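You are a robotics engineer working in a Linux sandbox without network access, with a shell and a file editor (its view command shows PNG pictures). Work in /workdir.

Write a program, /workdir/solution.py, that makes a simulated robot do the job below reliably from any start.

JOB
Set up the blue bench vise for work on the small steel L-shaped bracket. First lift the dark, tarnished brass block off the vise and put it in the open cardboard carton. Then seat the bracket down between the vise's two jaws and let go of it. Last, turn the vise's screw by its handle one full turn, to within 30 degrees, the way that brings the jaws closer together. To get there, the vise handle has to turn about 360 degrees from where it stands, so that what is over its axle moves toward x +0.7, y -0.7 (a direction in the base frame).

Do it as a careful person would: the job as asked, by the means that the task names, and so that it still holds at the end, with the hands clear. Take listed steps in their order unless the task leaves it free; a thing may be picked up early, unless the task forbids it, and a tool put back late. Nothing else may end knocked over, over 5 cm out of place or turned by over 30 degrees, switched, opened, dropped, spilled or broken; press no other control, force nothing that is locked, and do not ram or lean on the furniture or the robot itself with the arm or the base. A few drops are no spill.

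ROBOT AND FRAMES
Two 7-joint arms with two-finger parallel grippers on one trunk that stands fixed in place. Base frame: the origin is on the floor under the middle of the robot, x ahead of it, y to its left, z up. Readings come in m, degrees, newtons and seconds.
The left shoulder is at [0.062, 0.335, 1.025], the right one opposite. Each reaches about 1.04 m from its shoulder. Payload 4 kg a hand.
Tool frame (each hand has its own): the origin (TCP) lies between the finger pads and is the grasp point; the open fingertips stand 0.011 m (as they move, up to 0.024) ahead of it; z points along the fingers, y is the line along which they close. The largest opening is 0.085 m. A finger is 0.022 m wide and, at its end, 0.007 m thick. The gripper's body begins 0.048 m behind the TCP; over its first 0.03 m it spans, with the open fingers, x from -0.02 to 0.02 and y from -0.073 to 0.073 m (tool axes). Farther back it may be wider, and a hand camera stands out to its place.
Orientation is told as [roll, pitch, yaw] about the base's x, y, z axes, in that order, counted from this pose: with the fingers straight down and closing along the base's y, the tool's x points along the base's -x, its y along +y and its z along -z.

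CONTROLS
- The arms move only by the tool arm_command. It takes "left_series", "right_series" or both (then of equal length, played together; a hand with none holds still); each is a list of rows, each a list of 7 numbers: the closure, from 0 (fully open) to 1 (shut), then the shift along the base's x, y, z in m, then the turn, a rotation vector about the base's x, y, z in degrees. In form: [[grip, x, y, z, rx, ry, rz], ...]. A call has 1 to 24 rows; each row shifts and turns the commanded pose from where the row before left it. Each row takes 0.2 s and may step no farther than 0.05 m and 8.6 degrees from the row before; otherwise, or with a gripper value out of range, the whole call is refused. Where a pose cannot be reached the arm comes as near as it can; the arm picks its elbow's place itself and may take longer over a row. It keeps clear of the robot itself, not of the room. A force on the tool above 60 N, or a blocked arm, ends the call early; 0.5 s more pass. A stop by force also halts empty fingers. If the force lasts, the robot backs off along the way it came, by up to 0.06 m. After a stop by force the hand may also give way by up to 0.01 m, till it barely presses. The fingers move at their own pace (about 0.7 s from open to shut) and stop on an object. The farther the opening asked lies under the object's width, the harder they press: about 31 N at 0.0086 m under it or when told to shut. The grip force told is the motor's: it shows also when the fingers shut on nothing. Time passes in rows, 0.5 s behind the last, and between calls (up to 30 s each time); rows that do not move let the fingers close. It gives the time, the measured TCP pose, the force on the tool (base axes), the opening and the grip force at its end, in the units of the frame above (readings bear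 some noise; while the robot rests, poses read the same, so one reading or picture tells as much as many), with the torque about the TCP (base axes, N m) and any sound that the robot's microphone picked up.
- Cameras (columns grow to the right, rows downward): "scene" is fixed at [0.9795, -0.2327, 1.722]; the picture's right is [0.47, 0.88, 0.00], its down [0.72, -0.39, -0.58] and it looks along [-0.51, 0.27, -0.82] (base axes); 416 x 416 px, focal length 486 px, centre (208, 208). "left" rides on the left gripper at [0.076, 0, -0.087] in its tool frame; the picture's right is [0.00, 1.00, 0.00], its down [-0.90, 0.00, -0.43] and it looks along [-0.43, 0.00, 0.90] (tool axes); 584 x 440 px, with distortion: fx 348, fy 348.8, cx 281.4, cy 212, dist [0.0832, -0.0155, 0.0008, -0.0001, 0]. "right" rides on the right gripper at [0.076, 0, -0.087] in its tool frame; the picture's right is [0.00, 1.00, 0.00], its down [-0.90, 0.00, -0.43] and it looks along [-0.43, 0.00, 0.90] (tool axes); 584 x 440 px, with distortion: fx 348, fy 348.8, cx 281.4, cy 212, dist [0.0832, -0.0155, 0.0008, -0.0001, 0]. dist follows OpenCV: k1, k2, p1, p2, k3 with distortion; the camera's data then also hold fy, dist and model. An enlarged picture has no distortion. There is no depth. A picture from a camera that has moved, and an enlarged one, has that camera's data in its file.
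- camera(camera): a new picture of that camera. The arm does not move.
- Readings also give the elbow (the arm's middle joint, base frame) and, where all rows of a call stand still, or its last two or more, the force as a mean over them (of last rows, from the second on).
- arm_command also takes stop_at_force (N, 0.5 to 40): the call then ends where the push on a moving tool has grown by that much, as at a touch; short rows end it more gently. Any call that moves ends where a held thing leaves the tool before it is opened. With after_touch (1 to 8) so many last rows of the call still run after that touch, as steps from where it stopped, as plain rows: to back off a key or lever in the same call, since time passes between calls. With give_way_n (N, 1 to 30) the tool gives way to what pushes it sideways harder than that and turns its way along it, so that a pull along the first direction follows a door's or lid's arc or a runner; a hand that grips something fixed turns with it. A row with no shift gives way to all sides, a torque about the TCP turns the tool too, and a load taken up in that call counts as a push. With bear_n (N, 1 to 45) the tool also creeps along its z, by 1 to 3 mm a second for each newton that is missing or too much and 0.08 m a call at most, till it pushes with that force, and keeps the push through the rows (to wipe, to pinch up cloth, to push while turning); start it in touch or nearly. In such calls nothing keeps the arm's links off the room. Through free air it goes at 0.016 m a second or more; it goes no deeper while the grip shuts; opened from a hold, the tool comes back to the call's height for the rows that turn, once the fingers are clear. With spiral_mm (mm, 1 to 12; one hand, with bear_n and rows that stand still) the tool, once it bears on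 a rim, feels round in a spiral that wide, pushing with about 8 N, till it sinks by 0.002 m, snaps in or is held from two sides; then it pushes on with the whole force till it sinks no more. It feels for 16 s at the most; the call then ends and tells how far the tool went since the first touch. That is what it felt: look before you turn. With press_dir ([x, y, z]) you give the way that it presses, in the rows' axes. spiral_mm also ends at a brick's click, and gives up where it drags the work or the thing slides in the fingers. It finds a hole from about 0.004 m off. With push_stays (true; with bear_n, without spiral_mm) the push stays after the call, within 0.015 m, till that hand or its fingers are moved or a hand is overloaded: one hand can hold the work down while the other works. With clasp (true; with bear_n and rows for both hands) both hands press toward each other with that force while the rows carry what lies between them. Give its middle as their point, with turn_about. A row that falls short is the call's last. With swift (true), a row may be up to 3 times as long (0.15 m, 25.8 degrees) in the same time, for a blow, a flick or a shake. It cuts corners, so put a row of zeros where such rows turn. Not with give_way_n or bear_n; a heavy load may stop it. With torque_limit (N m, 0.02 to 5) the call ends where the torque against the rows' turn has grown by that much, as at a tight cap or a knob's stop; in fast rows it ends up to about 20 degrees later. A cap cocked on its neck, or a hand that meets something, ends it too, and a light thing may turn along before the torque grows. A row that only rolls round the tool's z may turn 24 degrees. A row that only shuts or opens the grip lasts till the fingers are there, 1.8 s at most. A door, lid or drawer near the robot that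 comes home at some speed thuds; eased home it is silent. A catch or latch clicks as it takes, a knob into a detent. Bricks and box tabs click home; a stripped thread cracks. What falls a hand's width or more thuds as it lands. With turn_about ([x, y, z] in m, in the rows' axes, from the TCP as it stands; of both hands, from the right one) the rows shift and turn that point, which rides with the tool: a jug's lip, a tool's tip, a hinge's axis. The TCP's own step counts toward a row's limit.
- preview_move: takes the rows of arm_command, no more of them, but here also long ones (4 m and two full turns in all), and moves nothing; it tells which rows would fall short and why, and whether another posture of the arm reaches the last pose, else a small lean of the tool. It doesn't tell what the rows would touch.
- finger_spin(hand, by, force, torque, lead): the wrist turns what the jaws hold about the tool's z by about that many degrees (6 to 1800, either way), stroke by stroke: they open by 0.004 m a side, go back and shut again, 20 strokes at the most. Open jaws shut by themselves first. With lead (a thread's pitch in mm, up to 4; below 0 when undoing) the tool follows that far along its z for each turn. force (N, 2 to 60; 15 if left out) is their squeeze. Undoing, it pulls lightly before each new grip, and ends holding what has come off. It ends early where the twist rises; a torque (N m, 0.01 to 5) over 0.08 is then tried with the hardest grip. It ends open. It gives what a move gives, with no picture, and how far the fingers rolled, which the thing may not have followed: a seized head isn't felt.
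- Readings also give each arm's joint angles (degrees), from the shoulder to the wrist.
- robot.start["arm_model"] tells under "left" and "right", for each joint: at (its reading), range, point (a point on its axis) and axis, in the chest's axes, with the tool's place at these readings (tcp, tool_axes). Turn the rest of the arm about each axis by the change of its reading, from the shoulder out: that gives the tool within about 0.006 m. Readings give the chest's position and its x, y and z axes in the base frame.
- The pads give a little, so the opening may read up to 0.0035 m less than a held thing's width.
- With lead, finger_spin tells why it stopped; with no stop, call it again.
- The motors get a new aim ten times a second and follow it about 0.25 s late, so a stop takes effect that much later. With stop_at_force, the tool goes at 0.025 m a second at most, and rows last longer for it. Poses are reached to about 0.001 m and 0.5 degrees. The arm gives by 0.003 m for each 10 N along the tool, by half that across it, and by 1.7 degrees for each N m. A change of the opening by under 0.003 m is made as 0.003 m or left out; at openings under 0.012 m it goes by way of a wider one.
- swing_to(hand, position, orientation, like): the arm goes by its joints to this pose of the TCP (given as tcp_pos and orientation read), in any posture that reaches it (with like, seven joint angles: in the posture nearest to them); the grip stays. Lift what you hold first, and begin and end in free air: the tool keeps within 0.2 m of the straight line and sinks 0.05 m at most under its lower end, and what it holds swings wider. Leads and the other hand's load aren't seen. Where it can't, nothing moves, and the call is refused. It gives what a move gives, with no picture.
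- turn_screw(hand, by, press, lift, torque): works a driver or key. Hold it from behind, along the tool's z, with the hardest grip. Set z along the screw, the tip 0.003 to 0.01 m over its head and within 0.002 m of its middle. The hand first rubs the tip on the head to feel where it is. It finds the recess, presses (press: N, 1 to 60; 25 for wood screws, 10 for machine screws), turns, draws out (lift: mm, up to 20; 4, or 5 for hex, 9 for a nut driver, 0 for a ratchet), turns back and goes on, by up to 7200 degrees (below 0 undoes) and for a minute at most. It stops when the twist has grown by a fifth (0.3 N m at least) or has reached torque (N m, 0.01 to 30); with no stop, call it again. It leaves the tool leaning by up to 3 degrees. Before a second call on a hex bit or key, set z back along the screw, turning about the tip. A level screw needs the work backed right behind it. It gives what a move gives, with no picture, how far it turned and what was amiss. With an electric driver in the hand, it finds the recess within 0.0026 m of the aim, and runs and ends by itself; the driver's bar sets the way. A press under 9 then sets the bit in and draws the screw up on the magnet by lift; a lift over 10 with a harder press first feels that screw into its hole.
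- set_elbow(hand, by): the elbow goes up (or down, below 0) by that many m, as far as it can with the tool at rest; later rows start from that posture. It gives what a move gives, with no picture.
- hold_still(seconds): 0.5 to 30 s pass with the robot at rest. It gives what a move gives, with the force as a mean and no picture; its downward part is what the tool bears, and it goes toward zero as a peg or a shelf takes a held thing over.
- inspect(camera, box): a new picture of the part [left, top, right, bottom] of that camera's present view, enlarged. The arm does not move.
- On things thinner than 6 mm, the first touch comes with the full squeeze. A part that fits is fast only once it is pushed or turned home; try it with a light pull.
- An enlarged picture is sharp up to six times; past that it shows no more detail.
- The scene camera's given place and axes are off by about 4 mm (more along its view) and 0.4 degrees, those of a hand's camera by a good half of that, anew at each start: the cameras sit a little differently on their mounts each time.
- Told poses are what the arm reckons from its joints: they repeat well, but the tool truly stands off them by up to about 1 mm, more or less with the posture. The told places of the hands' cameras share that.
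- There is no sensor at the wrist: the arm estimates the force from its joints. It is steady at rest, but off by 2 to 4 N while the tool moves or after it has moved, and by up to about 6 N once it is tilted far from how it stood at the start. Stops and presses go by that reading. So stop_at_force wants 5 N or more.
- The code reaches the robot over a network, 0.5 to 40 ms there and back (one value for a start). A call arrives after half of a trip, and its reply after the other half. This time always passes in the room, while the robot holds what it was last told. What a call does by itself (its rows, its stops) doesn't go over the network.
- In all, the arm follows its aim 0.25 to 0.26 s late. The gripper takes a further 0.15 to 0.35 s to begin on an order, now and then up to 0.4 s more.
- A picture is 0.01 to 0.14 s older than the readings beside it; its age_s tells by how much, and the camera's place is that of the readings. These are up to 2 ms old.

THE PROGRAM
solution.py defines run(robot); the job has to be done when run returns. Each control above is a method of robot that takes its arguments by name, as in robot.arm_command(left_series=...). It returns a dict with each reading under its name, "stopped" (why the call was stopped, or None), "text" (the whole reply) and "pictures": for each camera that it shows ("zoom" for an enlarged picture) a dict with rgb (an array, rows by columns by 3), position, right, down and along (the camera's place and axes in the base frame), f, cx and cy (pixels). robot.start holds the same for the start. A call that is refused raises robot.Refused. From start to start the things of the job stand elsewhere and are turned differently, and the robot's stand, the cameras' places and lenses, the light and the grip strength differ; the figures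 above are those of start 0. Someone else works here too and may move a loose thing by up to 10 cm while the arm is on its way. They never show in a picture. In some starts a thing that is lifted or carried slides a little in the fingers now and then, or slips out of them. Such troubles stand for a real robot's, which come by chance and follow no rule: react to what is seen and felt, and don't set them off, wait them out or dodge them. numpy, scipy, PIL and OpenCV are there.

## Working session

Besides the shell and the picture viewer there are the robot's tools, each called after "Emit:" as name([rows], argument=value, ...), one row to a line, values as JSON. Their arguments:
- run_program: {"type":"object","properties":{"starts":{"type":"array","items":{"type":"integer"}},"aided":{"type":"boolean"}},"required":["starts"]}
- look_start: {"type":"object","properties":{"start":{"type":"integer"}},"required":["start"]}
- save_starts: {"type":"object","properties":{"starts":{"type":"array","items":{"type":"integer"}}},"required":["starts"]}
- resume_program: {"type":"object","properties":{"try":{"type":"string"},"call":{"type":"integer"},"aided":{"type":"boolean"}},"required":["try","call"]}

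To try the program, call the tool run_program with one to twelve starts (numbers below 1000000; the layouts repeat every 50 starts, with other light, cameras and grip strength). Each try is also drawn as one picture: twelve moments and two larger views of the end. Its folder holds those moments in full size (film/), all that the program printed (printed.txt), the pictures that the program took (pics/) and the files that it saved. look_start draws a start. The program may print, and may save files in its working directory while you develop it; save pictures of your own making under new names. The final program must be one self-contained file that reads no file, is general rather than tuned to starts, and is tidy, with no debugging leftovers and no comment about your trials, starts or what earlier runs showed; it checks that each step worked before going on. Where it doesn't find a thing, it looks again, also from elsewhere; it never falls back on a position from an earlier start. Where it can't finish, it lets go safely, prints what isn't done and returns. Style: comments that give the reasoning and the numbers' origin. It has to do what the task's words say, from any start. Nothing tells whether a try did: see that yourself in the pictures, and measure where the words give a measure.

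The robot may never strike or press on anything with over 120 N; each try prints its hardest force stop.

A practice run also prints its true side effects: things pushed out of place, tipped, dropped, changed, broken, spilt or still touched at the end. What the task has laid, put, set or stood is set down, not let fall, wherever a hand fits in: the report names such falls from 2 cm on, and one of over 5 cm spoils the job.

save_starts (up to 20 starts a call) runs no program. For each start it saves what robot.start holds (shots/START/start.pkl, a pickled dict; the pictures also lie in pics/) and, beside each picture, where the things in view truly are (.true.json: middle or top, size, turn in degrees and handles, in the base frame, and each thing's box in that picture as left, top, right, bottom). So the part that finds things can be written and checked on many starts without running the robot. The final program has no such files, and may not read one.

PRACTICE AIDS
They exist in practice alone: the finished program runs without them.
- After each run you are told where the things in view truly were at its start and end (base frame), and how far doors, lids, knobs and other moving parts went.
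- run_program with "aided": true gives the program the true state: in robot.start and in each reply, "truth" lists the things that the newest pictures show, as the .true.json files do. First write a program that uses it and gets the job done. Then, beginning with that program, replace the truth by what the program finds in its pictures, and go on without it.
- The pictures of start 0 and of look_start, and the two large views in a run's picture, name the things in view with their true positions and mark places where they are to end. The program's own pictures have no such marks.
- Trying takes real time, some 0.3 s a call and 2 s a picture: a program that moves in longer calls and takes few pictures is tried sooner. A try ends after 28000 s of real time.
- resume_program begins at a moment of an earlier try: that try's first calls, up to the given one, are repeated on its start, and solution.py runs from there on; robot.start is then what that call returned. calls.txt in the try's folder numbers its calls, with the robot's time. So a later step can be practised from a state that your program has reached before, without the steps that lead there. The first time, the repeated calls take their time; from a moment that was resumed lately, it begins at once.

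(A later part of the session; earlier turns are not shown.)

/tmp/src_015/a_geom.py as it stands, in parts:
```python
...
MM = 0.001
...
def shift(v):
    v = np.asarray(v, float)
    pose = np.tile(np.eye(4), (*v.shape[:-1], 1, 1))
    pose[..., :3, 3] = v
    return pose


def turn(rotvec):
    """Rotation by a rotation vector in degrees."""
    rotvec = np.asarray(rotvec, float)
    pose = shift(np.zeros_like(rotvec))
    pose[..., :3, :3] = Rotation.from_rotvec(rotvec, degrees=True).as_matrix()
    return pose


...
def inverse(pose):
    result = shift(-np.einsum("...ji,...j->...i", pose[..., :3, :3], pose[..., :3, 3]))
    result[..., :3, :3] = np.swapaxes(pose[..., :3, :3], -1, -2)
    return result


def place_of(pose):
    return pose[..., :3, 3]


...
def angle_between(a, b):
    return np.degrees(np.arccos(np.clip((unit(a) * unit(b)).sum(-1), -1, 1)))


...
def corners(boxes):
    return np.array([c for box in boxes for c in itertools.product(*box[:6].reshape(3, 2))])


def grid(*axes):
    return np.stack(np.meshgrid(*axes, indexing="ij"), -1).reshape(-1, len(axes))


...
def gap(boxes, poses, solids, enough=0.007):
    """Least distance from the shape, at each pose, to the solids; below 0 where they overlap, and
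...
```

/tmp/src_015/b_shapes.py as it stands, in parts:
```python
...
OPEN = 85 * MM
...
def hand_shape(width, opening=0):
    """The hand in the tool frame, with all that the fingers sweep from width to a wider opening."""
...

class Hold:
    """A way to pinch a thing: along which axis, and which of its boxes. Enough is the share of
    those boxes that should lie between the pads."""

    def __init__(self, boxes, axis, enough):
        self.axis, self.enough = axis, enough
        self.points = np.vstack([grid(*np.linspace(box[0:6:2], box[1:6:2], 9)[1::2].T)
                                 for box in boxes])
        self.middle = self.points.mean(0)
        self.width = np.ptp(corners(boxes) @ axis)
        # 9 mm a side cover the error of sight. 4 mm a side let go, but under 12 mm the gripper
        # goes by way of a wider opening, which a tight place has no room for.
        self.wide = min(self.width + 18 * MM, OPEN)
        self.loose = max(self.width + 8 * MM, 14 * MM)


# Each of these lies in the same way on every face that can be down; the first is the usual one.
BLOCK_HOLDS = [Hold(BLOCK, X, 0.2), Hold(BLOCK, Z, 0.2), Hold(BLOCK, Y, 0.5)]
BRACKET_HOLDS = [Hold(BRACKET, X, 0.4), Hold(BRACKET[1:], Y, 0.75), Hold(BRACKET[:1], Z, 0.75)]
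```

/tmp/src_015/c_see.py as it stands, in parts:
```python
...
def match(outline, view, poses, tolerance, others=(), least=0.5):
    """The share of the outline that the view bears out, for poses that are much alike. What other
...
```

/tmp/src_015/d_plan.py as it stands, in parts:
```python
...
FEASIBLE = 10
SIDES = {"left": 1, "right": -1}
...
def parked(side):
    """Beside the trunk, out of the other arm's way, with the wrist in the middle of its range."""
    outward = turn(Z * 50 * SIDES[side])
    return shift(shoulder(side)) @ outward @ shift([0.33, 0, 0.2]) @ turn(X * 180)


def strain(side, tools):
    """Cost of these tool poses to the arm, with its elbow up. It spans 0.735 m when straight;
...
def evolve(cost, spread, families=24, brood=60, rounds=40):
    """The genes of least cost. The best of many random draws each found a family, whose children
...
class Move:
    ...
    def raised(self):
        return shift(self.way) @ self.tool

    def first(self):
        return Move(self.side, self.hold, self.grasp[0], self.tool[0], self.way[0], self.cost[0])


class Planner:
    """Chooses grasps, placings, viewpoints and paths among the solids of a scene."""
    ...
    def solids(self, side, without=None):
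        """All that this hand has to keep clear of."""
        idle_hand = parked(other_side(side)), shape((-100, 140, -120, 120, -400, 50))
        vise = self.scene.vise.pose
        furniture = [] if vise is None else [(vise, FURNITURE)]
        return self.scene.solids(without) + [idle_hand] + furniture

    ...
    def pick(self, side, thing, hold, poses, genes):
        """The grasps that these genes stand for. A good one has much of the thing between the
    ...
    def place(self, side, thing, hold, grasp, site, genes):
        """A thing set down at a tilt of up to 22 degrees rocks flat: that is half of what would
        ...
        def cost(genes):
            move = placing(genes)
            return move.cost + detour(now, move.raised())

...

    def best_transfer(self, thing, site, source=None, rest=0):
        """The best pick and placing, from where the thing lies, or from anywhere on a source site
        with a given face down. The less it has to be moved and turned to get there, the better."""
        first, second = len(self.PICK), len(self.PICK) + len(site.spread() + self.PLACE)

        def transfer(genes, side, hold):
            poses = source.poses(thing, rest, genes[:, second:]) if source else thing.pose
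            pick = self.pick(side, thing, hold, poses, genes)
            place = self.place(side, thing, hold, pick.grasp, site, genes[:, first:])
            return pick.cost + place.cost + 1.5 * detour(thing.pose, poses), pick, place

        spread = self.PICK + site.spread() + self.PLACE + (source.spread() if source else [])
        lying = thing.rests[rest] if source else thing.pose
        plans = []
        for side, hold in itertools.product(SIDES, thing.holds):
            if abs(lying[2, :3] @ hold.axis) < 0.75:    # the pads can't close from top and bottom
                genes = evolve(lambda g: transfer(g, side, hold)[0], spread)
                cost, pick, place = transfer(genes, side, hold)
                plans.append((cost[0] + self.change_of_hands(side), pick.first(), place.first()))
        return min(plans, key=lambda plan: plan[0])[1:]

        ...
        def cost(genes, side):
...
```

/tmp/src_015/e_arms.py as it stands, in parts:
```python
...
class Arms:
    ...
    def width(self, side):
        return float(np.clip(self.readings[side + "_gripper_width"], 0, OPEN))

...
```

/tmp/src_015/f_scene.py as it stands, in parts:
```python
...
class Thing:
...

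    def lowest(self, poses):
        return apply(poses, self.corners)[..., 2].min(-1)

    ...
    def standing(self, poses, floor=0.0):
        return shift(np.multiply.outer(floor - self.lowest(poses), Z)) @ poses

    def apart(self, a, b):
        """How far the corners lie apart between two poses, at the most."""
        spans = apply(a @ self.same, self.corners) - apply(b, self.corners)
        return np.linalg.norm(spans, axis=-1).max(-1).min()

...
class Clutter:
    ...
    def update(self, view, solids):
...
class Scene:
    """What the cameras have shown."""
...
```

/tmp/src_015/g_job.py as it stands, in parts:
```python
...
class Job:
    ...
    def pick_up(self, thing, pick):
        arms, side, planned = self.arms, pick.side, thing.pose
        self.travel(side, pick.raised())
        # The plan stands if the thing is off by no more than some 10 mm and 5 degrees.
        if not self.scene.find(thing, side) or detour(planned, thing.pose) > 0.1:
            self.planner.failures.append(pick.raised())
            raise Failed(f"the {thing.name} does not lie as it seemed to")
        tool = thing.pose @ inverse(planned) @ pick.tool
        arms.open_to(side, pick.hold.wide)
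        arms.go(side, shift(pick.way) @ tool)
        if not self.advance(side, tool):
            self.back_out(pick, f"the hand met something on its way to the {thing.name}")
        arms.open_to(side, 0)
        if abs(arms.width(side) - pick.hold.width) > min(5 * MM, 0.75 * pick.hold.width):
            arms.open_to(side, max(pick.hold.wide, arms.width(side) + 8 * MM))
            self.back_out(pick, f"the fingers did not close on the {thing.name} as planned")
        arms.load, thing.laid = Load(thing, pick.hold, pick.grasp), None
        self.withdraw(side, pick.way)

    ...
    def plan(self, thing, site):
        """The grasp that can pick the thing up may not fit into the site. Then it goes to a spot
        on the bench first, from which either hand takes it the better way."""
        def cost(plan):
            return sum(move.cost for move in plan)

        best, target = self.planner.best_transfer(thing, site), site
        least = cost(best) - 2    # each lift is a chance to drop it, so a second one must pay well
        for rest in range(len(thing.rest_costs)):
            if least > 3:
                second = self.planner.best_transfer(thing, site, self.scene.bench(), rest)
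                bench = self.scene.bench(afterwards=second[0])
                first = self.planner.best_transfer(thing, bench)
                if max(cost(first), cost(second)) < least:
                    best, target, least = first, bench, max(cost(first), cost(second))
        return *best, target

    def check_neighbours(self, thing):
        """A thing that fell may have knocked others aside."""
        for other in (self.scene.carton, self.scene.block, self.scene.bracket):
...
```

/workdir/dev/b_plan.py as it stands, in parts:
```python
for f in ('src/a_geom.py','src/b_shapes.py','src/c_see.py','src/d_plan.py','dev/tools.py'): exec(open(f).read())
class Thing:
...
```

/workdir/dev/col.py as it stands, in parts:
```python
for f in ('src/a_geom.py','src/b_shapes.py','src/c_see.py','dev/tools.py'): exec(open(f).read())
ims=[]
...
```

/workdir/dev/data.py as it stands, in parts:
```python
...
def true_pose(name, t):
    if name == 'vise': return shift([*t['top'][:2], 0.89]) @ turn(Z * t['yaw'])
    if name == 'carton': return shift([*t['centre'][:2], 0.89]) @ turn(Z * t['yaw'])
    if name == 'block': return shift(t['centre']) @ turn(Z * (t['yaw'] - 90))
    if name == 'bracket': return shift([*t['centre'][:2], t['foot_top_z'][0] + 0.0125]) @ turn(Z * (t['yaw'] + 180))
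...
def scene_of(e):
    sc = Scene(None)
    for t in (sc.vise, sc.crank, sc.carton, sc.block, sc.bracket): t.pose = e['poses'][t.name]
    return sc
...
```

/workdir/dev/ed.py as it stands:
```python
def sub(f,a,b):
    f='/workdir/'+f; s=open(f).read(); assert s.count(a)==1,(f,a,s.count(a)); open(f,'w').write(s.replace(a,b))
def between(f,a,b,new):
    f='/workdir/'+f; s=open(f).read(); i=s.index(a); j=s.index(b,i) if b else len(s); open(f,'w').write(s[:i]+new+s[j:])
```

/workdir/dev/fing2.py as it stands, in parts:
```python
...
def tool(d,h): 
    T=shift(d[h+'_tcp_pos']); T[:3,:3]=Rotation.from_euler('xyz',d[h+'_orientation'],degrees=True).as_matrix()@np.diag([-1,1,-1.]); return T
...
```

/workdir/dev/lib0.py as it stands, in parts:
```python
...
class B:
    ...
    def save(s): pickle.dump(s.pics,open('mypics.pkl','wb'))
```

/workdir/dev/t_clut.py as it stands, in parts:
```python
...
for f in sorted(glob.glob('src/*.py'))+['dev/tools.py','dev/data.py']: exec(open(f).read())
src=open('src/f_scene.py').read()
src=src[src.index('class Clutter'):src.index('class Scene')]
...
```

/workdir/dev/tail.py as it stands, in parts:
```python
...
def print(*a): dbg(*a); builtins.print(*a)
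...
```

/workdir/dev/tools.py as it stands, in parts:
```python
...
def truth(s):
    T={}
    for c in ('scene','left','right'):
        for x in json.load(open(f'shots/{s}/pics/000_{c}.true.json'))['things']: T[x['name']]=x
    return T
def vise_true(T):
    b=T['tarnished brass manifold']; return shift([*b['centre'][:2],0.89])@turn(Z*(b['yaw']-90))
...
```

View /workdir/runs/016_start40/film.png

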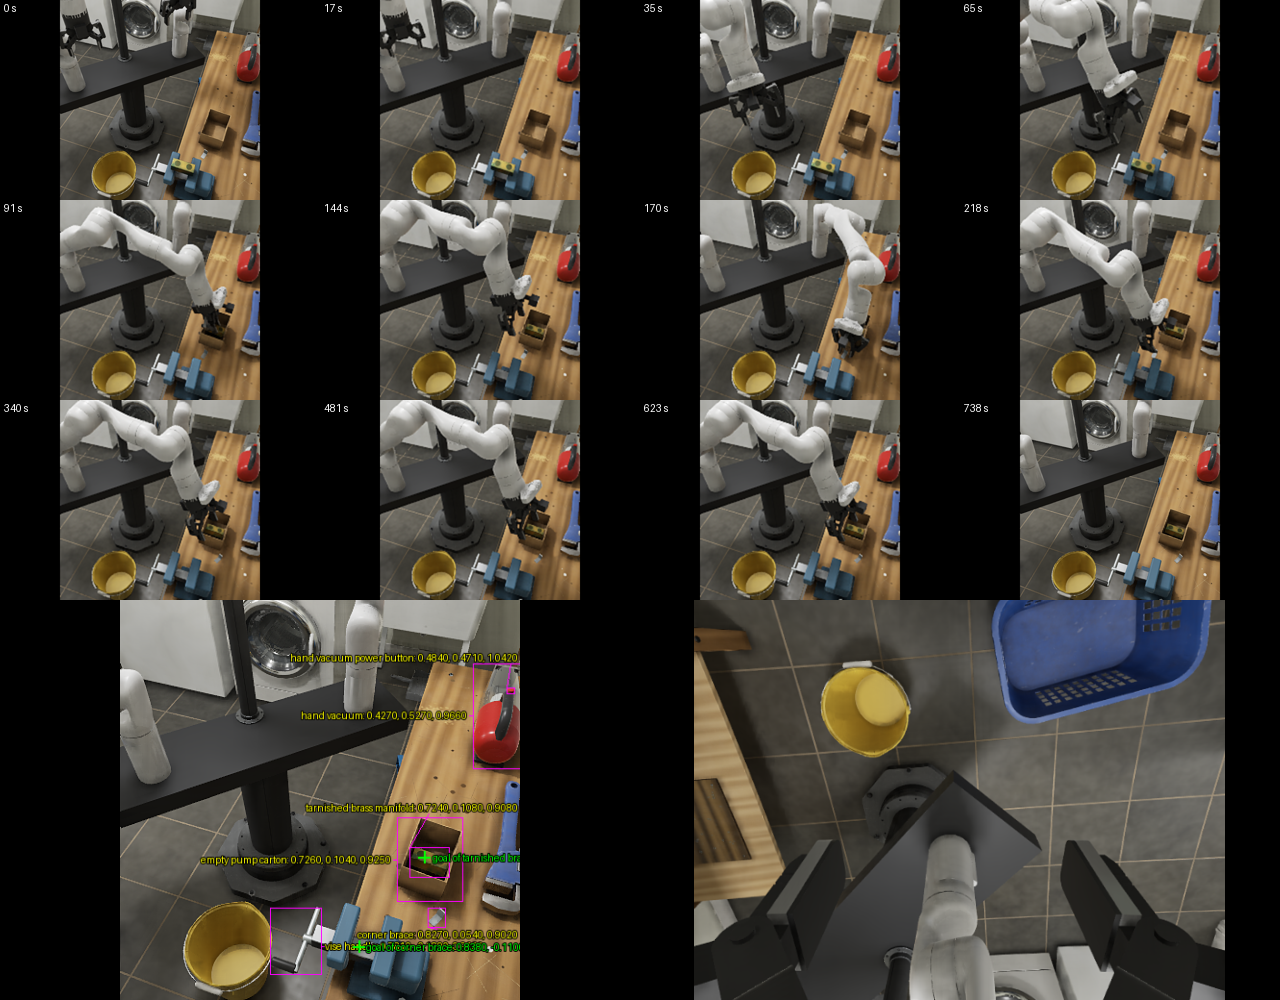

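```bash
cd /workdir; ls runs/016_start40/pics | grep png | tr '\n' ' '; echo; cat runs/016_start40/calls.txt | tr '\n' ';' | cut -c1-4000; ls runs/016_start36/pics | grep png | tr '\n' ' '
```

```text
000_left.png 000_right.png 000_scene.png 001_scene.png 002_scene.png 003_zoom.png 016_scene.png 021_right.png 022_right.png 023_right.png 025_zoom.png 029_right.png 033_right.png 034_zoom.png 038_right.png 049_right.png 058_right.png 059_zoom.png 063_right.png 064_zoom.png 075_left.png 076_zoom.png 085_left.png 093_left.png 094_zoom.png 104_right.png 105_zoom.png 114_right.png 115_zoom.png 119_right.png 120_zoom.png 124_right.png 125_zoom.png 129_right.png 130_zoom.png 134_right.png 135_zoom.png 139_right.png 140_zoom.png 144_right.png 145_zoom.png 149_right.png 150_zoom.png 154_right.png 155_zoom.png 159_right.png 160_zoom.png 164_right.png 165_zoom.png 169_right.png 170_zoom.png 174_right.png 175_zoom.png 179_right.png 180_zoom.png 
1 0.4 s camera;2 1.8 s camera;3 4.5 s inspect;4 6.4 s preview_move;5 11.7 s arm_command;6 14.0 s arm_command;7 16.7 s swing_to;8 16.8 s preview_move;9 22.1 s arm_command;10 24.4 s arm_command;11 29.1 s swing_to;12 29.1 s camera;13 29.5 s preview_move;14 34.8 s arm_command;15 37.1 s arm_command;16 37.1 s camera;17 39.6 s camera;18 41.2 s camera;19 44.4 s inspect;20 46.9 s preview_move;21 50.1 s arm_command;22 50.1 s camera;23 53.4 s preview_move;24 56.8 s arm_command;25 56.8 s camera;26 58.1 s inspect;27 64.6 s preview_move;28 66.7 s arm_command;29 66.7 s camera;30 69.4 s arm_command;31 70.1 s arm_command;32 73.4 s arm_command;33 75.2 s arm_command;34 78.3 s arm_command;35 78.5 s preview_move;36 82.2 s arm_command;37 82.2 s camera;38 86.7 s arm_command;39 90.8 s arm_command;40 93.5 s arm_command;41 94.6 s arm_command;42 98.7 s arm_command;43 100.2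 s arm_command;44 100.3 s camera;45 101.6 s inspect;46 107.2 s preview_move;47 110.3 s arm_command;48 110.3 s camera;49 113.8 s inspect;50 143.9 s preview_move;51 149.4 s arm_command;52 152.1 s arm_command;53 152.3 s preview_move;54 157.8 s arm_command;55 160.9 s arm_command;56 161.0 s camera;57 163.8 s inspect;58 166.5 s arm_command;59 167.3 s arm_command;60 170.4 s arm_command;61 171.7 s arm_command;62 174.9 s arm_command;63 175.1 s preview_move;64 176.8 s arm_command;65 176.9 s camera;66 179.0 s arm_command;67 181.7 s arm_command;68 184.3 s arm_command;69 185.4 s arm_command;70 188.3 s arm_command;71 190.3 s arm_command;72 190.3 s camera;73 193.0 s inspect;74 200.6 s preview_move;75 205.9 s arm_command;76 209.0 s arm_command;77 209.2 s preview_move;78 214.7 s arm_command;79 218.4 s arm_command;80 218.4 s camera;81 220.6 s inspect;82 224.3 s arm_command;83 225.0 s arm_command;84 228.1 s arm_command;85 229.2 s arm_command;86 230.4 s arm_command;87 233.3 s arm_command;88 234.8 s arm_command;89 234.8 s camera;90 237.0 s inspect;91 267.0 s preview_move;92 269.8 s arm_command;93 269.8 s camera;94 274.2 s inspect;95 304.2 s preview_move;96 305.7 s arm_command;97 305.7 s camera;98 309.6 s inspect;99 339.6 s preview_move;100 341.2 s arm_command;101 341.2 s camera;102 344.9 s inspect;103 374.9 s preview_move;104 376.5 s arm_command;105 376.5 s camera;106 380.2 s inspect;107 410.2 s preview_move;108 411.8 s arm_command;109 411.8 s camera;110 415.6 s inspect;111 445.6 s preview_move;112 447.2 s arm_command;113 447.2 s camera;114 451.1 s inspect;115 481.2 s preview_move;116 482.7 s arm_command;117 482.7 s camera;118 486.8 s inspect;119 516.8 s preview_move;120 518.4 s arm_command;121 518.4 s camera;122 522.6 s inspect;123 552.6 s preview_move;124 554.2 s arm_command;125 554.2 s camera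;126 557.9 s inspect;127 587.9 s preview_move;128 589.4 s arm_command;129 589.5 s camera;130 593.1 s inspect;131 623.1 s preview_move;132 624.7 s arm_command;133 624.7 s camera;134 628.5 s inspect;135 658.5 s preview_move;136 660.0 s arm_command;137 660.0 s camera;138 663.7 s inspect;139 693.8 s preview_move;140 695.3 s arm_command;141 695.3 s camera;142 699.3 s inspect;143 729.3 s preview_move;144 734.6 s arm_command;145 737.8 s arm_command;
000_left.png 000_right.png 000_scene.png 001_scene.png 002_scene.png 003_zoom.png 016_scene.png 021_right.png 022_right.png 023_right.png 025_zoom.png 026_zoom.png 027_zoom.png 029_zoom.png 033_right.png 034_right.png 035_zoom.png 040_right.png 041_zoom.png 045_right.png 056_right.png 065_right.png 066_zoom.png 070_right.png 071_zoom.png 081_left.png 082_zoom.png 092_left.png 100_left.png 101_zoom.png 110_right.png 111_zoom.png 120_right.png 128_right.png 129_zoom.png 133_right.png 152_right.png 
```

```bash
cd /workdir; python -c "
from PIL import Image
fs=['016_start40/pics/'+f for f in ['063_right','075_left','093_left','104_right','114_right','119_right','120_zoom']]+['016_start36/pics/065_right','016_start36/film/11_309s']
import glob
W=Image.new('RGB',(584*3,440*3))
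for i,f in enumerate(fs):
    im=Image.open(glob.glob(f'runs/{f[:-4]}*'+f[-2:]+'.png')[0]); im.thumbnail((584,440)); W.paste(im,(584*(i%3),440*(i//3)))
W.save('dev/m.png')"; cat dev/t_plan.py
```

```text
# usage: t_plan.py up|side|block starts...
import sys, glob, os
exec(''.join(open(f).read() for f in sorted(glob.glob(os.environ.get('SRC','/workdir/src')+'/*.py')))); exec(open('dev/tools.py').read())
np.set_printoptions(suppress=True, precision=2)
class A:
    active=None; load=None
    def pose(s,side): return parked(side)
    def shape(s,side): return hand_shape(OPEN)
def desc(m,V):
    z=(inverse(V)@m.tool)[:3,2]; P=inverse(V)@m.tool@inverse(m.grasp)
    return f'{m.side[0]} w{m.hold.width/MM:.0f} c{m.cost:.1f} L{angle_between(z,-Z):.0f} ({P[0,3]:.2f},{P[1,3]:.2f}){"" if abs(P[2,0])<.7 else "side"}'
bt=Planner.best_transfer; LOGS=[]
def spy(s,thing,site,source=None,rest=0):
    r=bt(s,thing,site,source,rest); V=s.scene.vise.pose
    LOGS.append(f"     {'source' if source else 'after' if site.afterwards else 'direct'} {desc(r[0],V)} | {desc(r[1],V)}")
    return r
Planner.best_transfer=spy
kind=sys.argv[1]
for s in map(int,sys.argv[2:]):
    j=Job.__new__(Job); j.arms=A(); sc=j.scene=Scene(j.arms); j.planner=Planner(sc,j.arms)
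    T=truth(s); V=vise_true(T); sc.place(sc.vise,V); sc.clutter.heights[:]=0
    c=T['empty pump carton']; sc.place(sc.carton,shift([*c['centre'][:2],.89])@turn(Z*c['yaw']))
    b=T['corner brace']; P=shift([*b['centre'][:2],.9025])@turn(Z*(b['yaw']+180))
    rng=np.random.default_rng(s)
    if kind=='side': P=sc.bracket.standing(shift([*b['centre'][:2],0])@turn(Z*rng.uniform(0,360))@sc.bracket.rests[1],.89)
    sc.place(sc.bracket,P)
    sc.place(sc.block, V@shift(Z*.124) if kind=='block' else sc.carton.pose@shift(Z*.017)@turn(Z*90))
    t0=time.time(); LOGS.clear()
    p,q,site=j.plan(*((sc.block,sc.in_carton) if kind=='block' else (sc.bracket,sc.in_vise)))
    print(s,kind,f'dir{np.degrees(np.arctan2(V[1,0],V[0,0]))%360:.0f}','STAGED' if site.afterwards else 'direct',desc(p,V),'|',desc(q,V),f'{time.time()-t0:.0f}s')
    if len(LOGS)>1: print('\n'.join(LOGS))
    sys.stdout.flush()
```

View /workdir/dev/m.png

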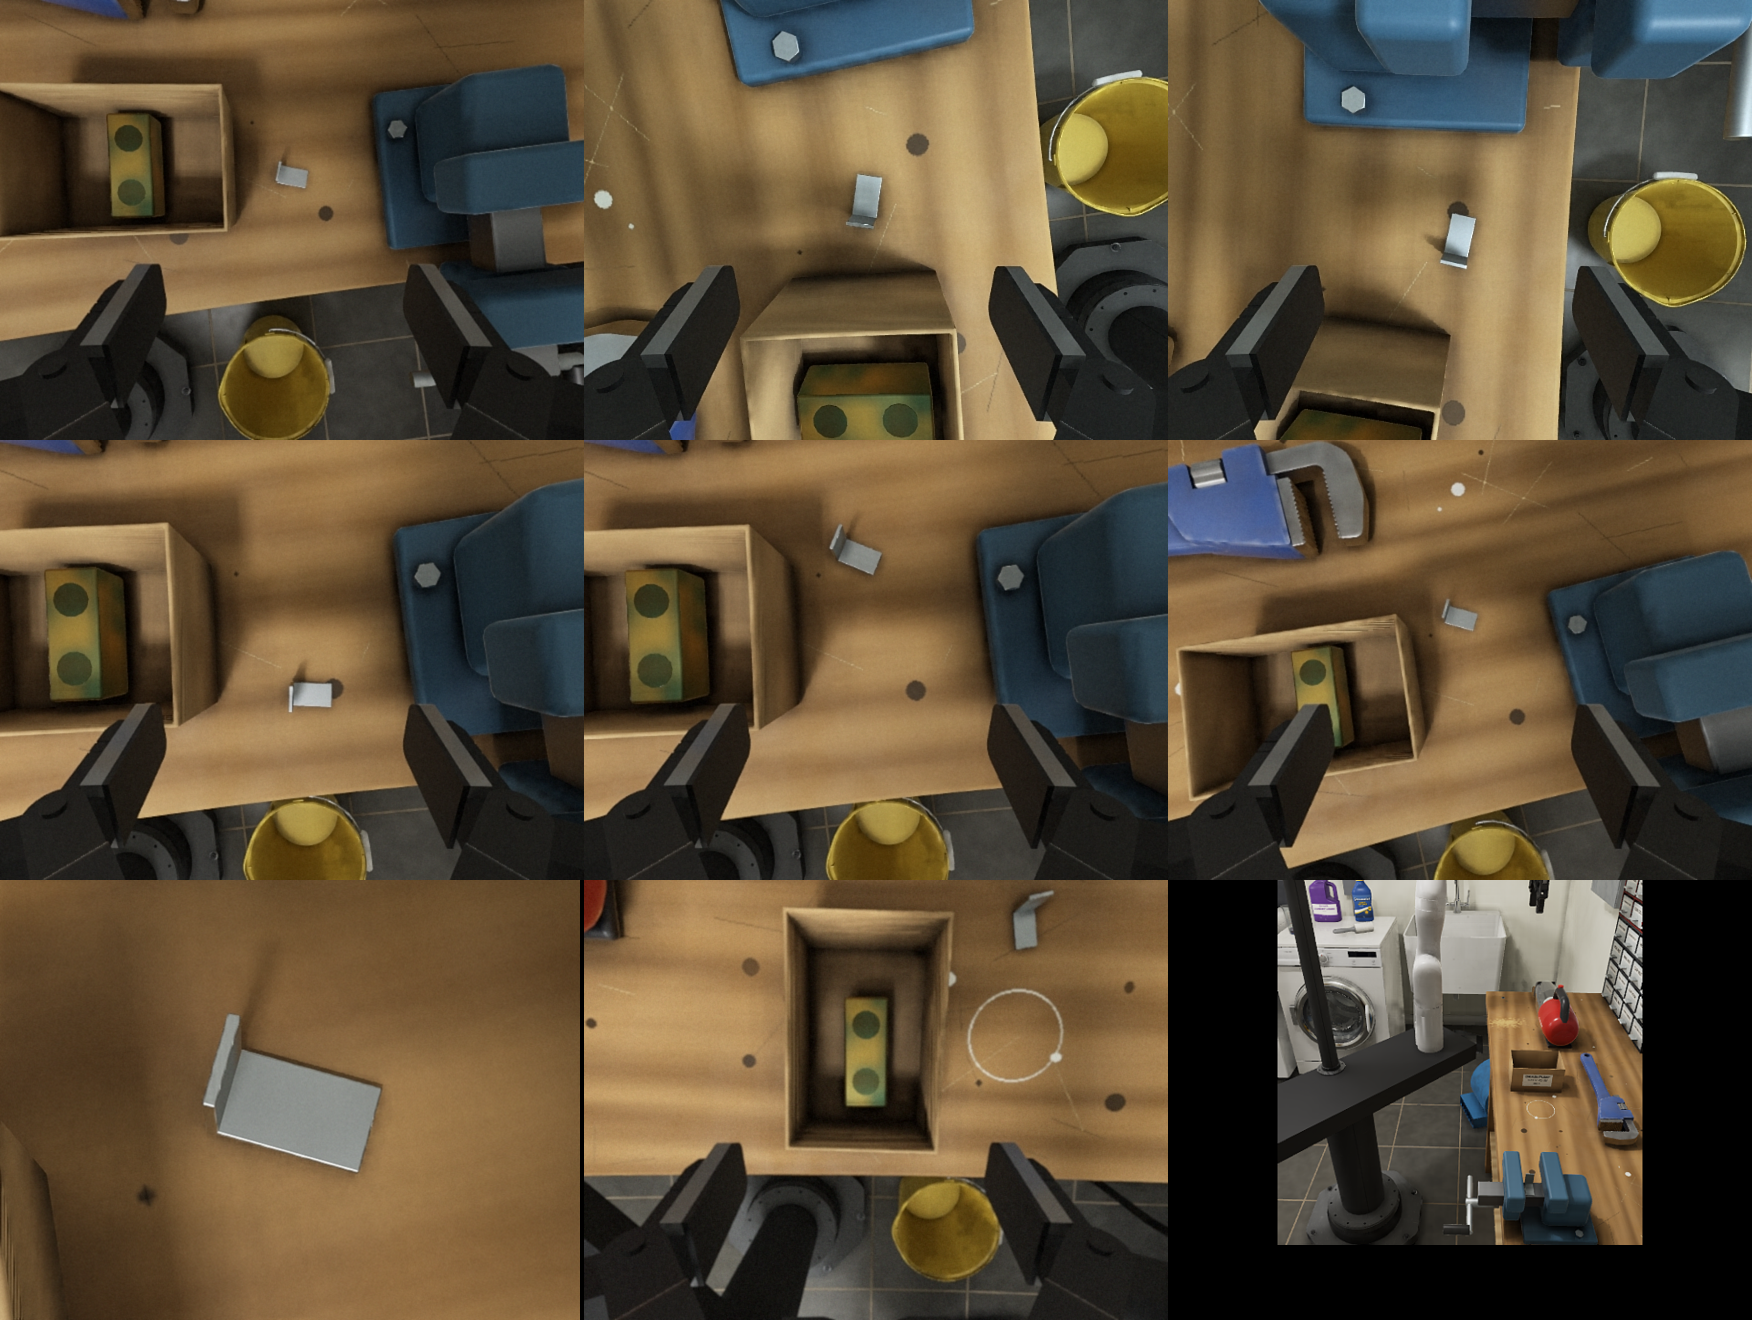

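```bash
cd /workdir; cat > dev/t_case.py <<'E'
import sys, glob, os, time
exec(''.join(open(f).read() for f in sorted(glob.glob(os.environ.get('SRC','/workdir/src')+'/*.py')))); exec(open('dev/tools.py').read())
np.set_printoptions(suppress=True, precision=2)
class A:
    active=None; load=None
    def pose(s,side): return parked(side)
    def shape(s,side): return hand_shape(OPEN)
def desc(m,V):
    z=(inverse(V)@m.tool)[:3,2]; P=inverse(V)@m.tool@inverse(m.grasp)
    return f'{m.side[0]} w{m.hold.width/MM:.0f} c{m.cost:.1f} L{angle_between(z,-Z):.0f}@{np.degrees(np.arctan2(z[1],z[0])):.0f} ({P[0,3]:.2f},{P[1,3]:.2f}){"" if abs(P[2,0])<.7 else "side"}'
def job(vise,carton,bracket,rest=0):
    j=Job.__new__(Job); j.arms=A(); sc=j.scene=Scene(j.arms); j.planner=Planner(sc,j.arms)
    V=shift([*vise[:2],.89])@turn(Z*vise[2]); sc.place(sc.vise,V); sc.clutter.heights[:]=0
    sc.place(sc.carton,shift([*carton[:2],.89])@turn(Z*carton[2]))
    sc.place(sc.bracket,sc.bracket.standing(shift([*bracket[:2],0])@turn(Z*(bracket[2]+180))@sc.bracket.rests[rest],.89))
    sc.place(sc.block, sc.carton.pose@shift(Z*.017)@turn(Z*90))
    return j
def pick_only(j,th,**k):
    p=j.planner; out=[]
    for side,hold in itertools.product(SIDES,th.holds):
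        if abs(th.pose[2,:3]@hold.axis)<.75:
            g=evolve(lambda g:p.pick(side,th,hold,th.pose,g).cost,p.PICK,**k); out.append((p.pick(side,th,hold,th.pose,g).first(),g[0]))
    return out
if __name__=='__main__':
    bt=Planner.best_transfer
    def spy(s,thing,site,source=None,rest=0):
        r=bt(s,thing,site,source,rest); V=s.scene.vise.pose
        print(f"     {'source' if source else 'after' if site.afterwards else 'direct'} {desc(r[0],V)} | {desc(r[1],V)}")
        return r
    Planner.best_transfer=spy
    j=job((.838,-.11,-45),(.726,.104,-50),(.827,.054,15)); V=j.scene.vise.pose
    print(place_of(inverse(V)@j.scene.bracket.pose), place_of(inverse(j.scene.carton.pose)@j.scene.bracket.pose)/MM)
    j.plan(j.scene.bracket,j.scene.in_vise)
    for m,g in pick_only(j,j.scene.bracket): print(desc(m,V),g, 'strain',strain(m.side,m.tool),strain(m.side,m.raised()), 'gap',gap(hand_shape(m.hold.width,m.hold.wide),m.tool[None],j.planner.solids(m.side,j.scene.bracket))/MM)
E
OMP_NUM_THREADS=1 python dev/t_case.py
```

```text
[-0.12  0.11  0.01] [103.22  45.23  12.5 ]
     direct r w2 c83.2 L30@81 (-0.13,0.11) | r w2 c3.1 L42@95 (0.00,-0.01)
     source r w2 c1.5 L30@73 (-0.11,0.02) | r w2 c1.6 L29@81 (-0.00,0.00)
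     after l w2 c67.1 L22@25 (-0.12,0.10) | l w2 c2.0 L29@22 (-0.08,0.02)
     source r w2 c3.4 L48@109 (-0.16,0.02)side | r w2 c4.4 L27@79 (0.00,0.01)
     after l w2 c66.1 L21@26 (-0.12,0.11) | l w2 c3.3 L28@67 (-0.22,0.20)
l w14 c147.5 L24@2 (-0.12,0.12) [ 0.94 20.79  0.02 -0.02 12.2  -4.48  1.31] strain 4.953201516736237 1.0225205654672207 gap [1.]
l w2 c65.4 L21@25 (-0.12,0.11) [  0.69  17.92   0.02   0.   -11.98   5.03   1.23] strain 6.933340303777211 1.0281062917042314 gap [1.]
r w14 c211.9 L29@117 (-0.12,0.11) [  0.24  25.24   0.01  -0.   -15.47  -0.99   1.11] strain 84.9893856152873 78.99913840313697 gap [1.]
r w2 c80.1 L30@77 (-0.13,0.11) [ 0.71 28.5   0.02  0.01  8.76  9.6   1.51] strain 10.58068156715994 0.42819104328237945 gap [1.]
```

```bash
cd /workdir; cat > dev/t_moves.py <<'E'
import sys,glob
for f in sorted(glob.glob('src/*.py'))+['dev/tools.py','dev/data.py']: exec(open(f).read())
for run in sorted(glob.glob('runs/01[0-5]_*')):
    if not os.path.exists(run+'/log.pkl'): continue
    L=pickle.load(open(run+'/log.pkl','rb')); txt=open(run+'/debug.txt').read().split('\n')
    picks=[]; n=0
    for l in txt:
        m=re.match(r'\s+#(\d+)',l)
        if m: n=int(m.group(1))
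        if 'picked' in l or 'slipped' in l: picks.append(n)
    for name in ('bracket','block','carton'):
        prev=None
        for e in L:
            if name not in e['shown'] or e['held']==name: 
                if e['held']==name: prev=None
                continue
            t=e['truth'][name]
            if prev and not any(prev[0]<p<=e['n'] for p in picks if name!='carton' and (name=='block' or p>picks[0])):
                d=np.array(t['centre'])-prev[1]['centre']
                if np.linalg.norm(d)>0.012:
                    sc=scene_of(e); P=true_pose(name,t); th=getattr(sc,name)
                    g=[gap(th.boxes,P[None],[(o.pose,o.boxes)],0.3)[0]/MM for o in (sc.vise,sc.carton)]
                    print(run[5:],name,e['n'],f"d {np.linalg.norm(d)/MM:.0f} dir {np.degrees(np.arctan2(d[1],d[0])):.0f} yaw {(t['yaw']-prev[1]['yaw']+180)%360-180:.0f} gaps {np.round(g)} at {place_of(inverse(sc.vise.pose)@P)[:2].round(3)}")
            prev=(e['n'],t)
E
OMP_NUM_THREADS=1 python dev/t_moves.py; ls shots | wc -l; ls shots | tr '\n' ' '
```

```text
010_start3 bracket 61 d 78 dir -178 yaw 16 gaps [205.  64.] at [-0.27   0.053]
011_start2 bracket 67 d 97 dir 67 yaw -15 gaps [147.  65.] at [-0.216  0.112]
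013_start6 bracket 61 d 93 dir 4 yaw 19 gaps [ 21. 104.] at [-0.091  0.11 ]
013_start69 bracket 66 d 48 dir -24 yaw 16 gaps [ 48. 158.] at [-0.068  0.172]
013_start77 bracket 57 d 55 dir -100 yaw 13 gaps [ 79. 169.] at [-0.067  0.203]
013_start77 bracket 58 d 27 dir -100 yaw 3 gaps [ 57. 174.] at [-0.052  0.181]
014_start117 bracket 62 d 52 dir -41 yaw 12 gaps [ 47. 300.] at [-0.046  0.171]
014_start118 bracket 62 d 72 dir -80 yaw -2 gaps [101. 100.] at [-0.168  0.092]
015_start150 bracket 57 d 72 dir -24 yaw 6 gaps [116. 124.] at [-0.186  0.012]
015_start154 bracket 65 d 57 dir 33 yaw 2 gaps [112. 300.] at [-0.056  0.236]
015_start155 bracket 55 d 83 dir 90 yaw -23 gaps [208. 131.] at [-0.278  0.146]
015_start171 bracket 65 d 65 dir 71 yaw 5 gaps [208. 286.] at [-0.101  0.332]
015_start172 bracket 91 d 74 dir -47 yaw 8 gaps [ 36. 174.] at [-0.106  0.109]
015_start173 bracket 60 d 51 dir 127 yaw 11 gaps [174. 261.] at [-0.239  0.153]
35
0 1 10 11 12 13 14 15 16 17 18 19 2 20 21 22 23 24 25 26 27 28 29 3 30 31 32 33 34 4 5 6 7 8 9 
```

```bash
cd /workdir; cat > dev/layouts.py <<'E'
# vise (x,y,yaw), carton, bracket for the layouts seen so far
def layouts():
    out={}
    for s in range(35):
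        T=truth(s); V=vise_true(T); c=T['empty pump carton']; b=T['corner brace']
        out[s]=((V[0,3],V[1,3],np.degrees(np.arctan2(V[1,0],V[0,0]))),(*c['centre'][:2],c['yaw']),(*b['centre'][:2],b['yaw']))
    out.update({35:((.62,.565,0),(.305,.584,98),(.38,.695,-38)),36:((.803,-.074,-45),(.567,.253,44),(.695,.23,-35)),37:((.803,-.074,-45),(.415,.323,123),(.518,.221,-161)),
     38:((.803,-.145,-45),(.53,.173,-129),(.765,-.028,155)),39:((.873,-.074,-45),(.739,.136,41),(.829,.068,56)),40:((.838,-.11,-45),(.726,.104,-50),(.79,.018,27)),
     41:((.732,-.074,-45),(.464,.256,-63),(.619,.063,148)),42:((.767,-.11,-45),(.542,.132,157),(.718,.109,156)),43:((.62,.565,0),(.19,.579,1),(.556,.741,22)),
     44:((.62,.465,0),(.265,.511,13),(.427,.495,-20)),45:((.838,-.039,-45),(.605,.245,-116),(.947,.153,128)),46:((.838,-.11,-45),(.566,.218,-87),(.695,.158,106))})
    return out
E
cat > dev/t_reach.py <<'E'
# t_reach.py rest seed n: how often a moved bracket can be picked up
__name__='lib'; exec(open('dev/t_case.py').read()); exec(open('dev/layouts.py').read())
rest,seed,n=map(int,sys.argv[1:4]); rng=np.random.default_rng(seed); res=[]
def best(j,holds):
    p,th=j.planner,j.scene.bracket; out=None
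    for side,hold in itertools.product(SIDES,holds):
        if abs(th.pose[2,:3]@hold.axis)<.75:
            g=evolve(lambda g:p.pick(side,th,hold,th.pose,g).cost,p.PICK,8,40,20); m=p.pick(side,th,hold,th.pose,g).first()
            if out is None or m.cost<out.cost: out=m
            if out.cost<4: return out
    return out
for s,(v,c,b) in layouts().items():
    k=0
    while k<n:
        a=rng.uniform(0,6.283); d=rng.uniform(.045,.1)
        bb=(b[0]+d*np.cos(a),b[1]+d*np.sin(a),rng.uniform(0,360) if rest else b[2]+rng.uniform(-25,25))
        j=job(v,c,bb,rest); sc=j.scene; th=sc.bracket; V=sc.vise.pose; at=place_of(inverse(V)@th.pose); inc=place_of(inverse(sc.carton.pose)@th.pose)
        if not -0.01<at[1]<.38 or at[0]>.1 or gap(th.boxes,th.pose[None],sc.solids(th),.1)[0]<.012 or (abs(inc[0])<.07 and abs(inc[1])<.05): continue
        k+=1; m=best(j,th.holds); m2=m
        if m.cost>FEASIBLE:
            m2=best(j,[Hold(th.boxes,turn(Z*y)[0,:3]@th.pose[:3,:3],.4) for y in range(0,180,20)])
            print(s,np.round(bb,3).tolist(),'gaps',[int(gap(th.boxes,th.pose[None],[(o.pose,o.boxes)],0.3)[0]/MM) for o in (sc.vise,sc.carton)],desc(m,V),'| skew',desc(m2,V),flush=True)
        res.append((m.cost,m2.cost))
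res=np.array(res); print(len(res),'infeasible',(res>FEASIBLE).sum(0))
E
export OMP_NUM_THREADS=1; (time python dev/t_reach.py 0 1 12 > /tmp/r0.txt 2>&1 &  python dev/t_reach.py 1 2 6 > /tmp/r1.txt 2>&1; wait); cat /tmp/r0.txt /tmp/r1.txt
```

```text
4 [0.904, -0.014, -100.869] gaps [42, 300] l w14 c25.5 L40@24 (0.03,0.16) | skew l w27 c0.7 L56@-5 (0.03,0.17)
40 [0.833, 0.085, 43.242] gaps [73, 19] l w2 c10.7 L21@51 (-0.14,0.13) | skew l w29 c3.2 L22@41 (-0.14,0.13)
40 [0.821, 0.093, 45.496] gaps [86, 15] l w2 c14.5 L18@48 (-0.15,0.13) | skew l w28 c8.0 L18@40 (-0.15,0.13)
45 [1.01, 0.109, 111.466] gaps [101, 300] l w14 c31.0 L51@50 (0.02,0.22) | skew l w19 c2.4 L63@49 (0.02,0.23)
564 infeasible [4 0]
40 [0.833, 0.047, 103.163] gaps [41, 32] r w2 c18.4 L28@76 (-0.12,0.11)side | skew l w24 c3.6 L27@33 (-0.11,0.11)side
40 [0.849, 0.029, 198.348] gaps [17, 66] l w2 c18.2 L36@-15 (-0.09,0.11)side | skew l w34 c1.8 L30@33 (-0.09,0.11)side
45 [1.033, 0.193, 212.218] gaps [176, 300] l w2 c17.6 L67@63 (-0.02,0.30)side | skew l w33 c1.5 L66@54 (-0.03,0.30)side
45 [0.952, 0.095, 100.194] gaps [47, 300] l w2 c61.5 L67@-21 (-0.01,0.18)side | skew l w20 c1.5 L50@14 (-0.01,0.18)side
282 infeasible [4 0]
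real	2m39.538s
user	2m37.340s
sys	0m1.829s
```

```bash
cd /workdir; cp -r src /tmp/src_016; python - <<'E'
exec(open('dev/ed.py').read())
between('src/b_shapes.py','class Hold:','# Each of these lies','''class Hold:
    """A way to pinch a thing: along which axis, and which of its boxes. Enough is the share of
    those boxes that should lie between the pads. Pads that close askew may spin the thing until
    they are as little as a given width apart."""

    def __init__(self, boxes, axis, enough, width=None):
        self.axis, self.enough = axis, enough
        self.points = np.vstack([grid(*np.linspace(box[0:6:2], box[1:6:2], 9)[1::2].T)
                                 for box in boxes])
        self.middle = self.points.mean(0)
        self.span = np.ptp(corners(boxes) @ axis)
        self.width = width or self.span
        # 9 mm a side cover the error of sight. 4 mm a side let go, but under 12 mm the gripper
        # goes by way of a wider opening, which a tight place has no room for.
        self.wide = min(self.span + 18 * MM, OPEN)
        self.loose = max(self.span + 8 * MM, 14 * MM)

    def fits(self, opening):
        """The pads give by up to 3.5 mm, but the opening of empty fingers must never pass."""
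        margin = min(5 * MM, 0.75 * self.width)
        return self.width - margin < opening < self.span + margin


''')
sub('src/g_job.py','''        if abs(arms.width(side) - pick.hold.width) > min(5 * MM, 0.75 * pick.hold.width):
''','''        if not pick.hold.fits(arms.width(side)):
''')
sub('src/f_scene.py','''    def lowest(self, poses):
''','''    def skew_holds(self):
        """Level pinches from all round, 20 degrees apart, as the thing lies now."""
        narrowest = min(hold.width for hold in self.holds)
        axes = turn(np.outer(np.arange(0, 180, 20), Z))[:, :3, 0] @ self.pose[:3, :3]
        return [Hold(self.boxes, axis, 0.4, narrowest) for axis in axes]

    def lowest(self, poses):
''')
sub('src/d_plan.py','def best_transfer(self, thing, site, source=None, rest=0):','def best_transfer(self, thing, site, source=None, rest=0, holds=None):')
sub('src/d_plan.py','itertools.product(SIDES, thing.holds)','itertools.product(SIDES, holds or thing.holds)')
sub('src/g_job.py','''                first = self.planner.best_transfer(thing, bench)
''','''                first = self.planner.best_transfer(thing, bench)
                # A thing that is hemmed in is pinched from whichever side is free. It may spin as
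                # the pads close, so it can only be laid on the face that it lies on now.
                same_face = thing.rests[rest, 2, :3] @ thing.pose[2, :3] > 0.9
                if same_face and min(least, cost(first)) > FEASIBLE:
                    first = self.planner.best_transfer(thing, bench, holds=thing.skew_holds())
''')
E
cat > dev/t_case2.py <<'E'
__name__='lib'; exec(open('dev/t_case.py').read()); exec(open('dev/layouts.py').read()); L=layouts()
cases=[(40,(.827,.054,15),0),(4,[0.904, -0.014, -100.869],0),(40,[0.833, 0.085, 43.242],0),(40,[0.821, 0.093, 45.496],0),(45,[1.01, 0.109, 111.466],0),
(40,[0.833, 0.047, 103.163],1),(40,[0.849, 0.029, 198.348],1),(45,[1.033, 0.193, 212.218],1),(45,[0.952, 0.095, 100.194],1)]
for s,b,rest in cases[int(sys.argv[1])::2]:
    j=job(*L[s][:2],b,rest); V=j.scene.vise.pose; t0=time.time()
    p,q,site=j.plan(j.scene.bracket,j.scene.in_vise)
    print(s,b,rest,'STAGED' if site.afterwards else 'direct','span',round(p.hold.span/MM),p.hold.axis,desc(p,V),'|',desc(q,V),f'{time.time()-t0:.0f}s',flush=True)
E
export OMP_NUM_THREADS=1; python dev/t_case2.py 0 > /tmp/r0.txt 2>&1 & python dev/t_case2.py 1 > /tmp/r1.txt 2>&1; wait; cat /tmp/r0.txt /tmp/r1.txt
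```

```text
40 (0.827, 0.054, 15) 0 STAGED span 28 [-0.71 -0.71  0.  ] l w2 c5.4 L21@24 (-0.12,0.11) | l w2 c1.5 L30@0 (-0.08,0.02) 67s
40 [0.833, 0.085, 43.242] 0 STAGED span 29 [-0.55 -0.84  0.  ] l w2 c7.5 L21@29 (-0.14,0.13) | l w2 c1.9 L29@24 (-0.09,0.02) 70s
45 [1.01, 0.109, 111.466] 0 STAGED span 25 [-0.85  0.52  0.  ] l w2 c0.6 L56@35 (0.02,0.23) | l w2 c1.0 L53@108 (-0.22,0.06) 63s
40 [0.849, 0.029, 198.348] 1 STAGED span 35 [ 0.    0.66 -0.75] l w2 c0.4 L34@15 (-0.09,0.11)side | l w2 c3.9 L31@3 (-0.09,0.03)side 69s
45 [0.952, 0.095, 100.194] 1 STAGED span 23 [-0.    0.87  0.5 ] l w2 c2.9 L62@-5 (-0.01,0.18)side | l w2 c1.4 L29@87 (-0.22,0.06) 55s
4 [0.904, -0.014, -100.869] 0 STAGED span 27 [ 0.78 -0.63  0.  ] l w2 c0.8 L54@-4 (0.03,0.16) | l w2 c0.7 L51@-50 (-0.17,0.11) 40s
40 [0.821, 0.093, 45.496] 0 STAGED span 28 [-0.27 -0.96  0.  ] l w2 c10.2 L18@30 (-0.15,0.13) | l w2 c2.6 L26@31 (-0.09,0.02) 71s
40 [0.833, 0.047, 103.163] 1 STAGED span 23 [-0.    0.89  0.45] l w2 c1.5 L31@-3 (-0.11,0.11)side | l w2 c5.1 L39@70 (-0.12,0.02)side 80s
45 [1.033, 0.193, 212.218] 1 STAGED span 35 [ 0.    0.74 -0.67] l w2 c1.1 L60@35 (-0.03,0.30)side | l w2 c4.7 L52@67 (-0.15,0.07)side 59s
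```

```bash
cd /workdir; diff -r /tmp/src_016 src; cmp solution.py /tmp/final_016.py && echo "solution.py is the final build of run 016"; ps aux | grep -c '[t]_case'
```

```text
diff -r /tmp/src_016/b_shapes.py src/b_shapes.py
72c72,73
<     those boxes that should lie between the pads."""
---
>     those boxes that should lie between the pads. Pads that close askew may spin the thing until
>     they are as little as a given width apart."""
74c75
<     def __init__(self, boxes, axis, enough):
---
>     def __init__(self, boxes, axis, enough, width=None):
79c80,81
<         self.width = np.ptp(corners(boxes) @ axis)
---
>         self.span = np.ptp(corners(boxes) @ axis)
>         self.width = width or self.span
82,83c84,90
<         self.wide = min(self.width + 18 * MM, OPEN)
<         self.loose = max(self.width + 8 * MM, 14 * MM)
---
>         self.wide = min(self.span + 18 * MM, OPEN)
>         self.loose = max(self.span + 8 * MM, 14 * MM)
> 
>     def fits(self, opening):
>         """The pads give by up to 3.5 mm, but the opening of empty fingers must never pass."""
>         margin = min(5 * MM, 0.75 * self.width)
>         return self.width - margin < opening < self.span + margin
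diff -r /tmp/src_016/d_plan.py src/d_plan.py
234c234
<     def best_transfer(self, thing, site, source=None, rest=0):
---
>     def best_transfer(self, thing, site, source=None, rest=0, holds=None):
248c248
<         for side, hold in itertools.product(SIDES, thing.holds):
---
>         for side, hold in itertools.product(SIDES, holds or thing.holds):
diff -r /tmp/src_016/f_scene.py src/f_scene.py
46a47,52
>     def skew_holds(self):
>         """Level pinches from all round, 20 degrees apart, as the thing lies now."""
>         narrowest = min(hold.width for hold in self.holds)
>         axes = turn(np.outer(np.arange(0, 180, 20), Z))[:, :3, 0] @ self.pose[:3, :3]
>         return [Hold(self.boxes, axis, 0.4, narrowest) for axis in axes]
> 
diff -r /tmp/src_016/g_job.py src/g_job.py
128c128
<         if abs(arms.width(side) - pick.hold.width) > min(5 * MM, 0.75 * pick.hold.width):
---
>         if not pick.hold.fits(arms.width(side)):
198a199,203
>                 # A thing that is hemmed in is pinched from whichever side is free. It may spin as
>                 # the pads close, so it can only be laid on the face that it lies on now.
>                 same_face = thing.rests[rest, 2, :3] @ thing.pose[2, :3] > 0.9
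>                 if same_face and min(least, cost(first)) > FEASIBLE:
>                     first = self.planner.best_transfer(thing, bench, holds=thing.skew_holds())
solution.py is the final build of run 016
0
```

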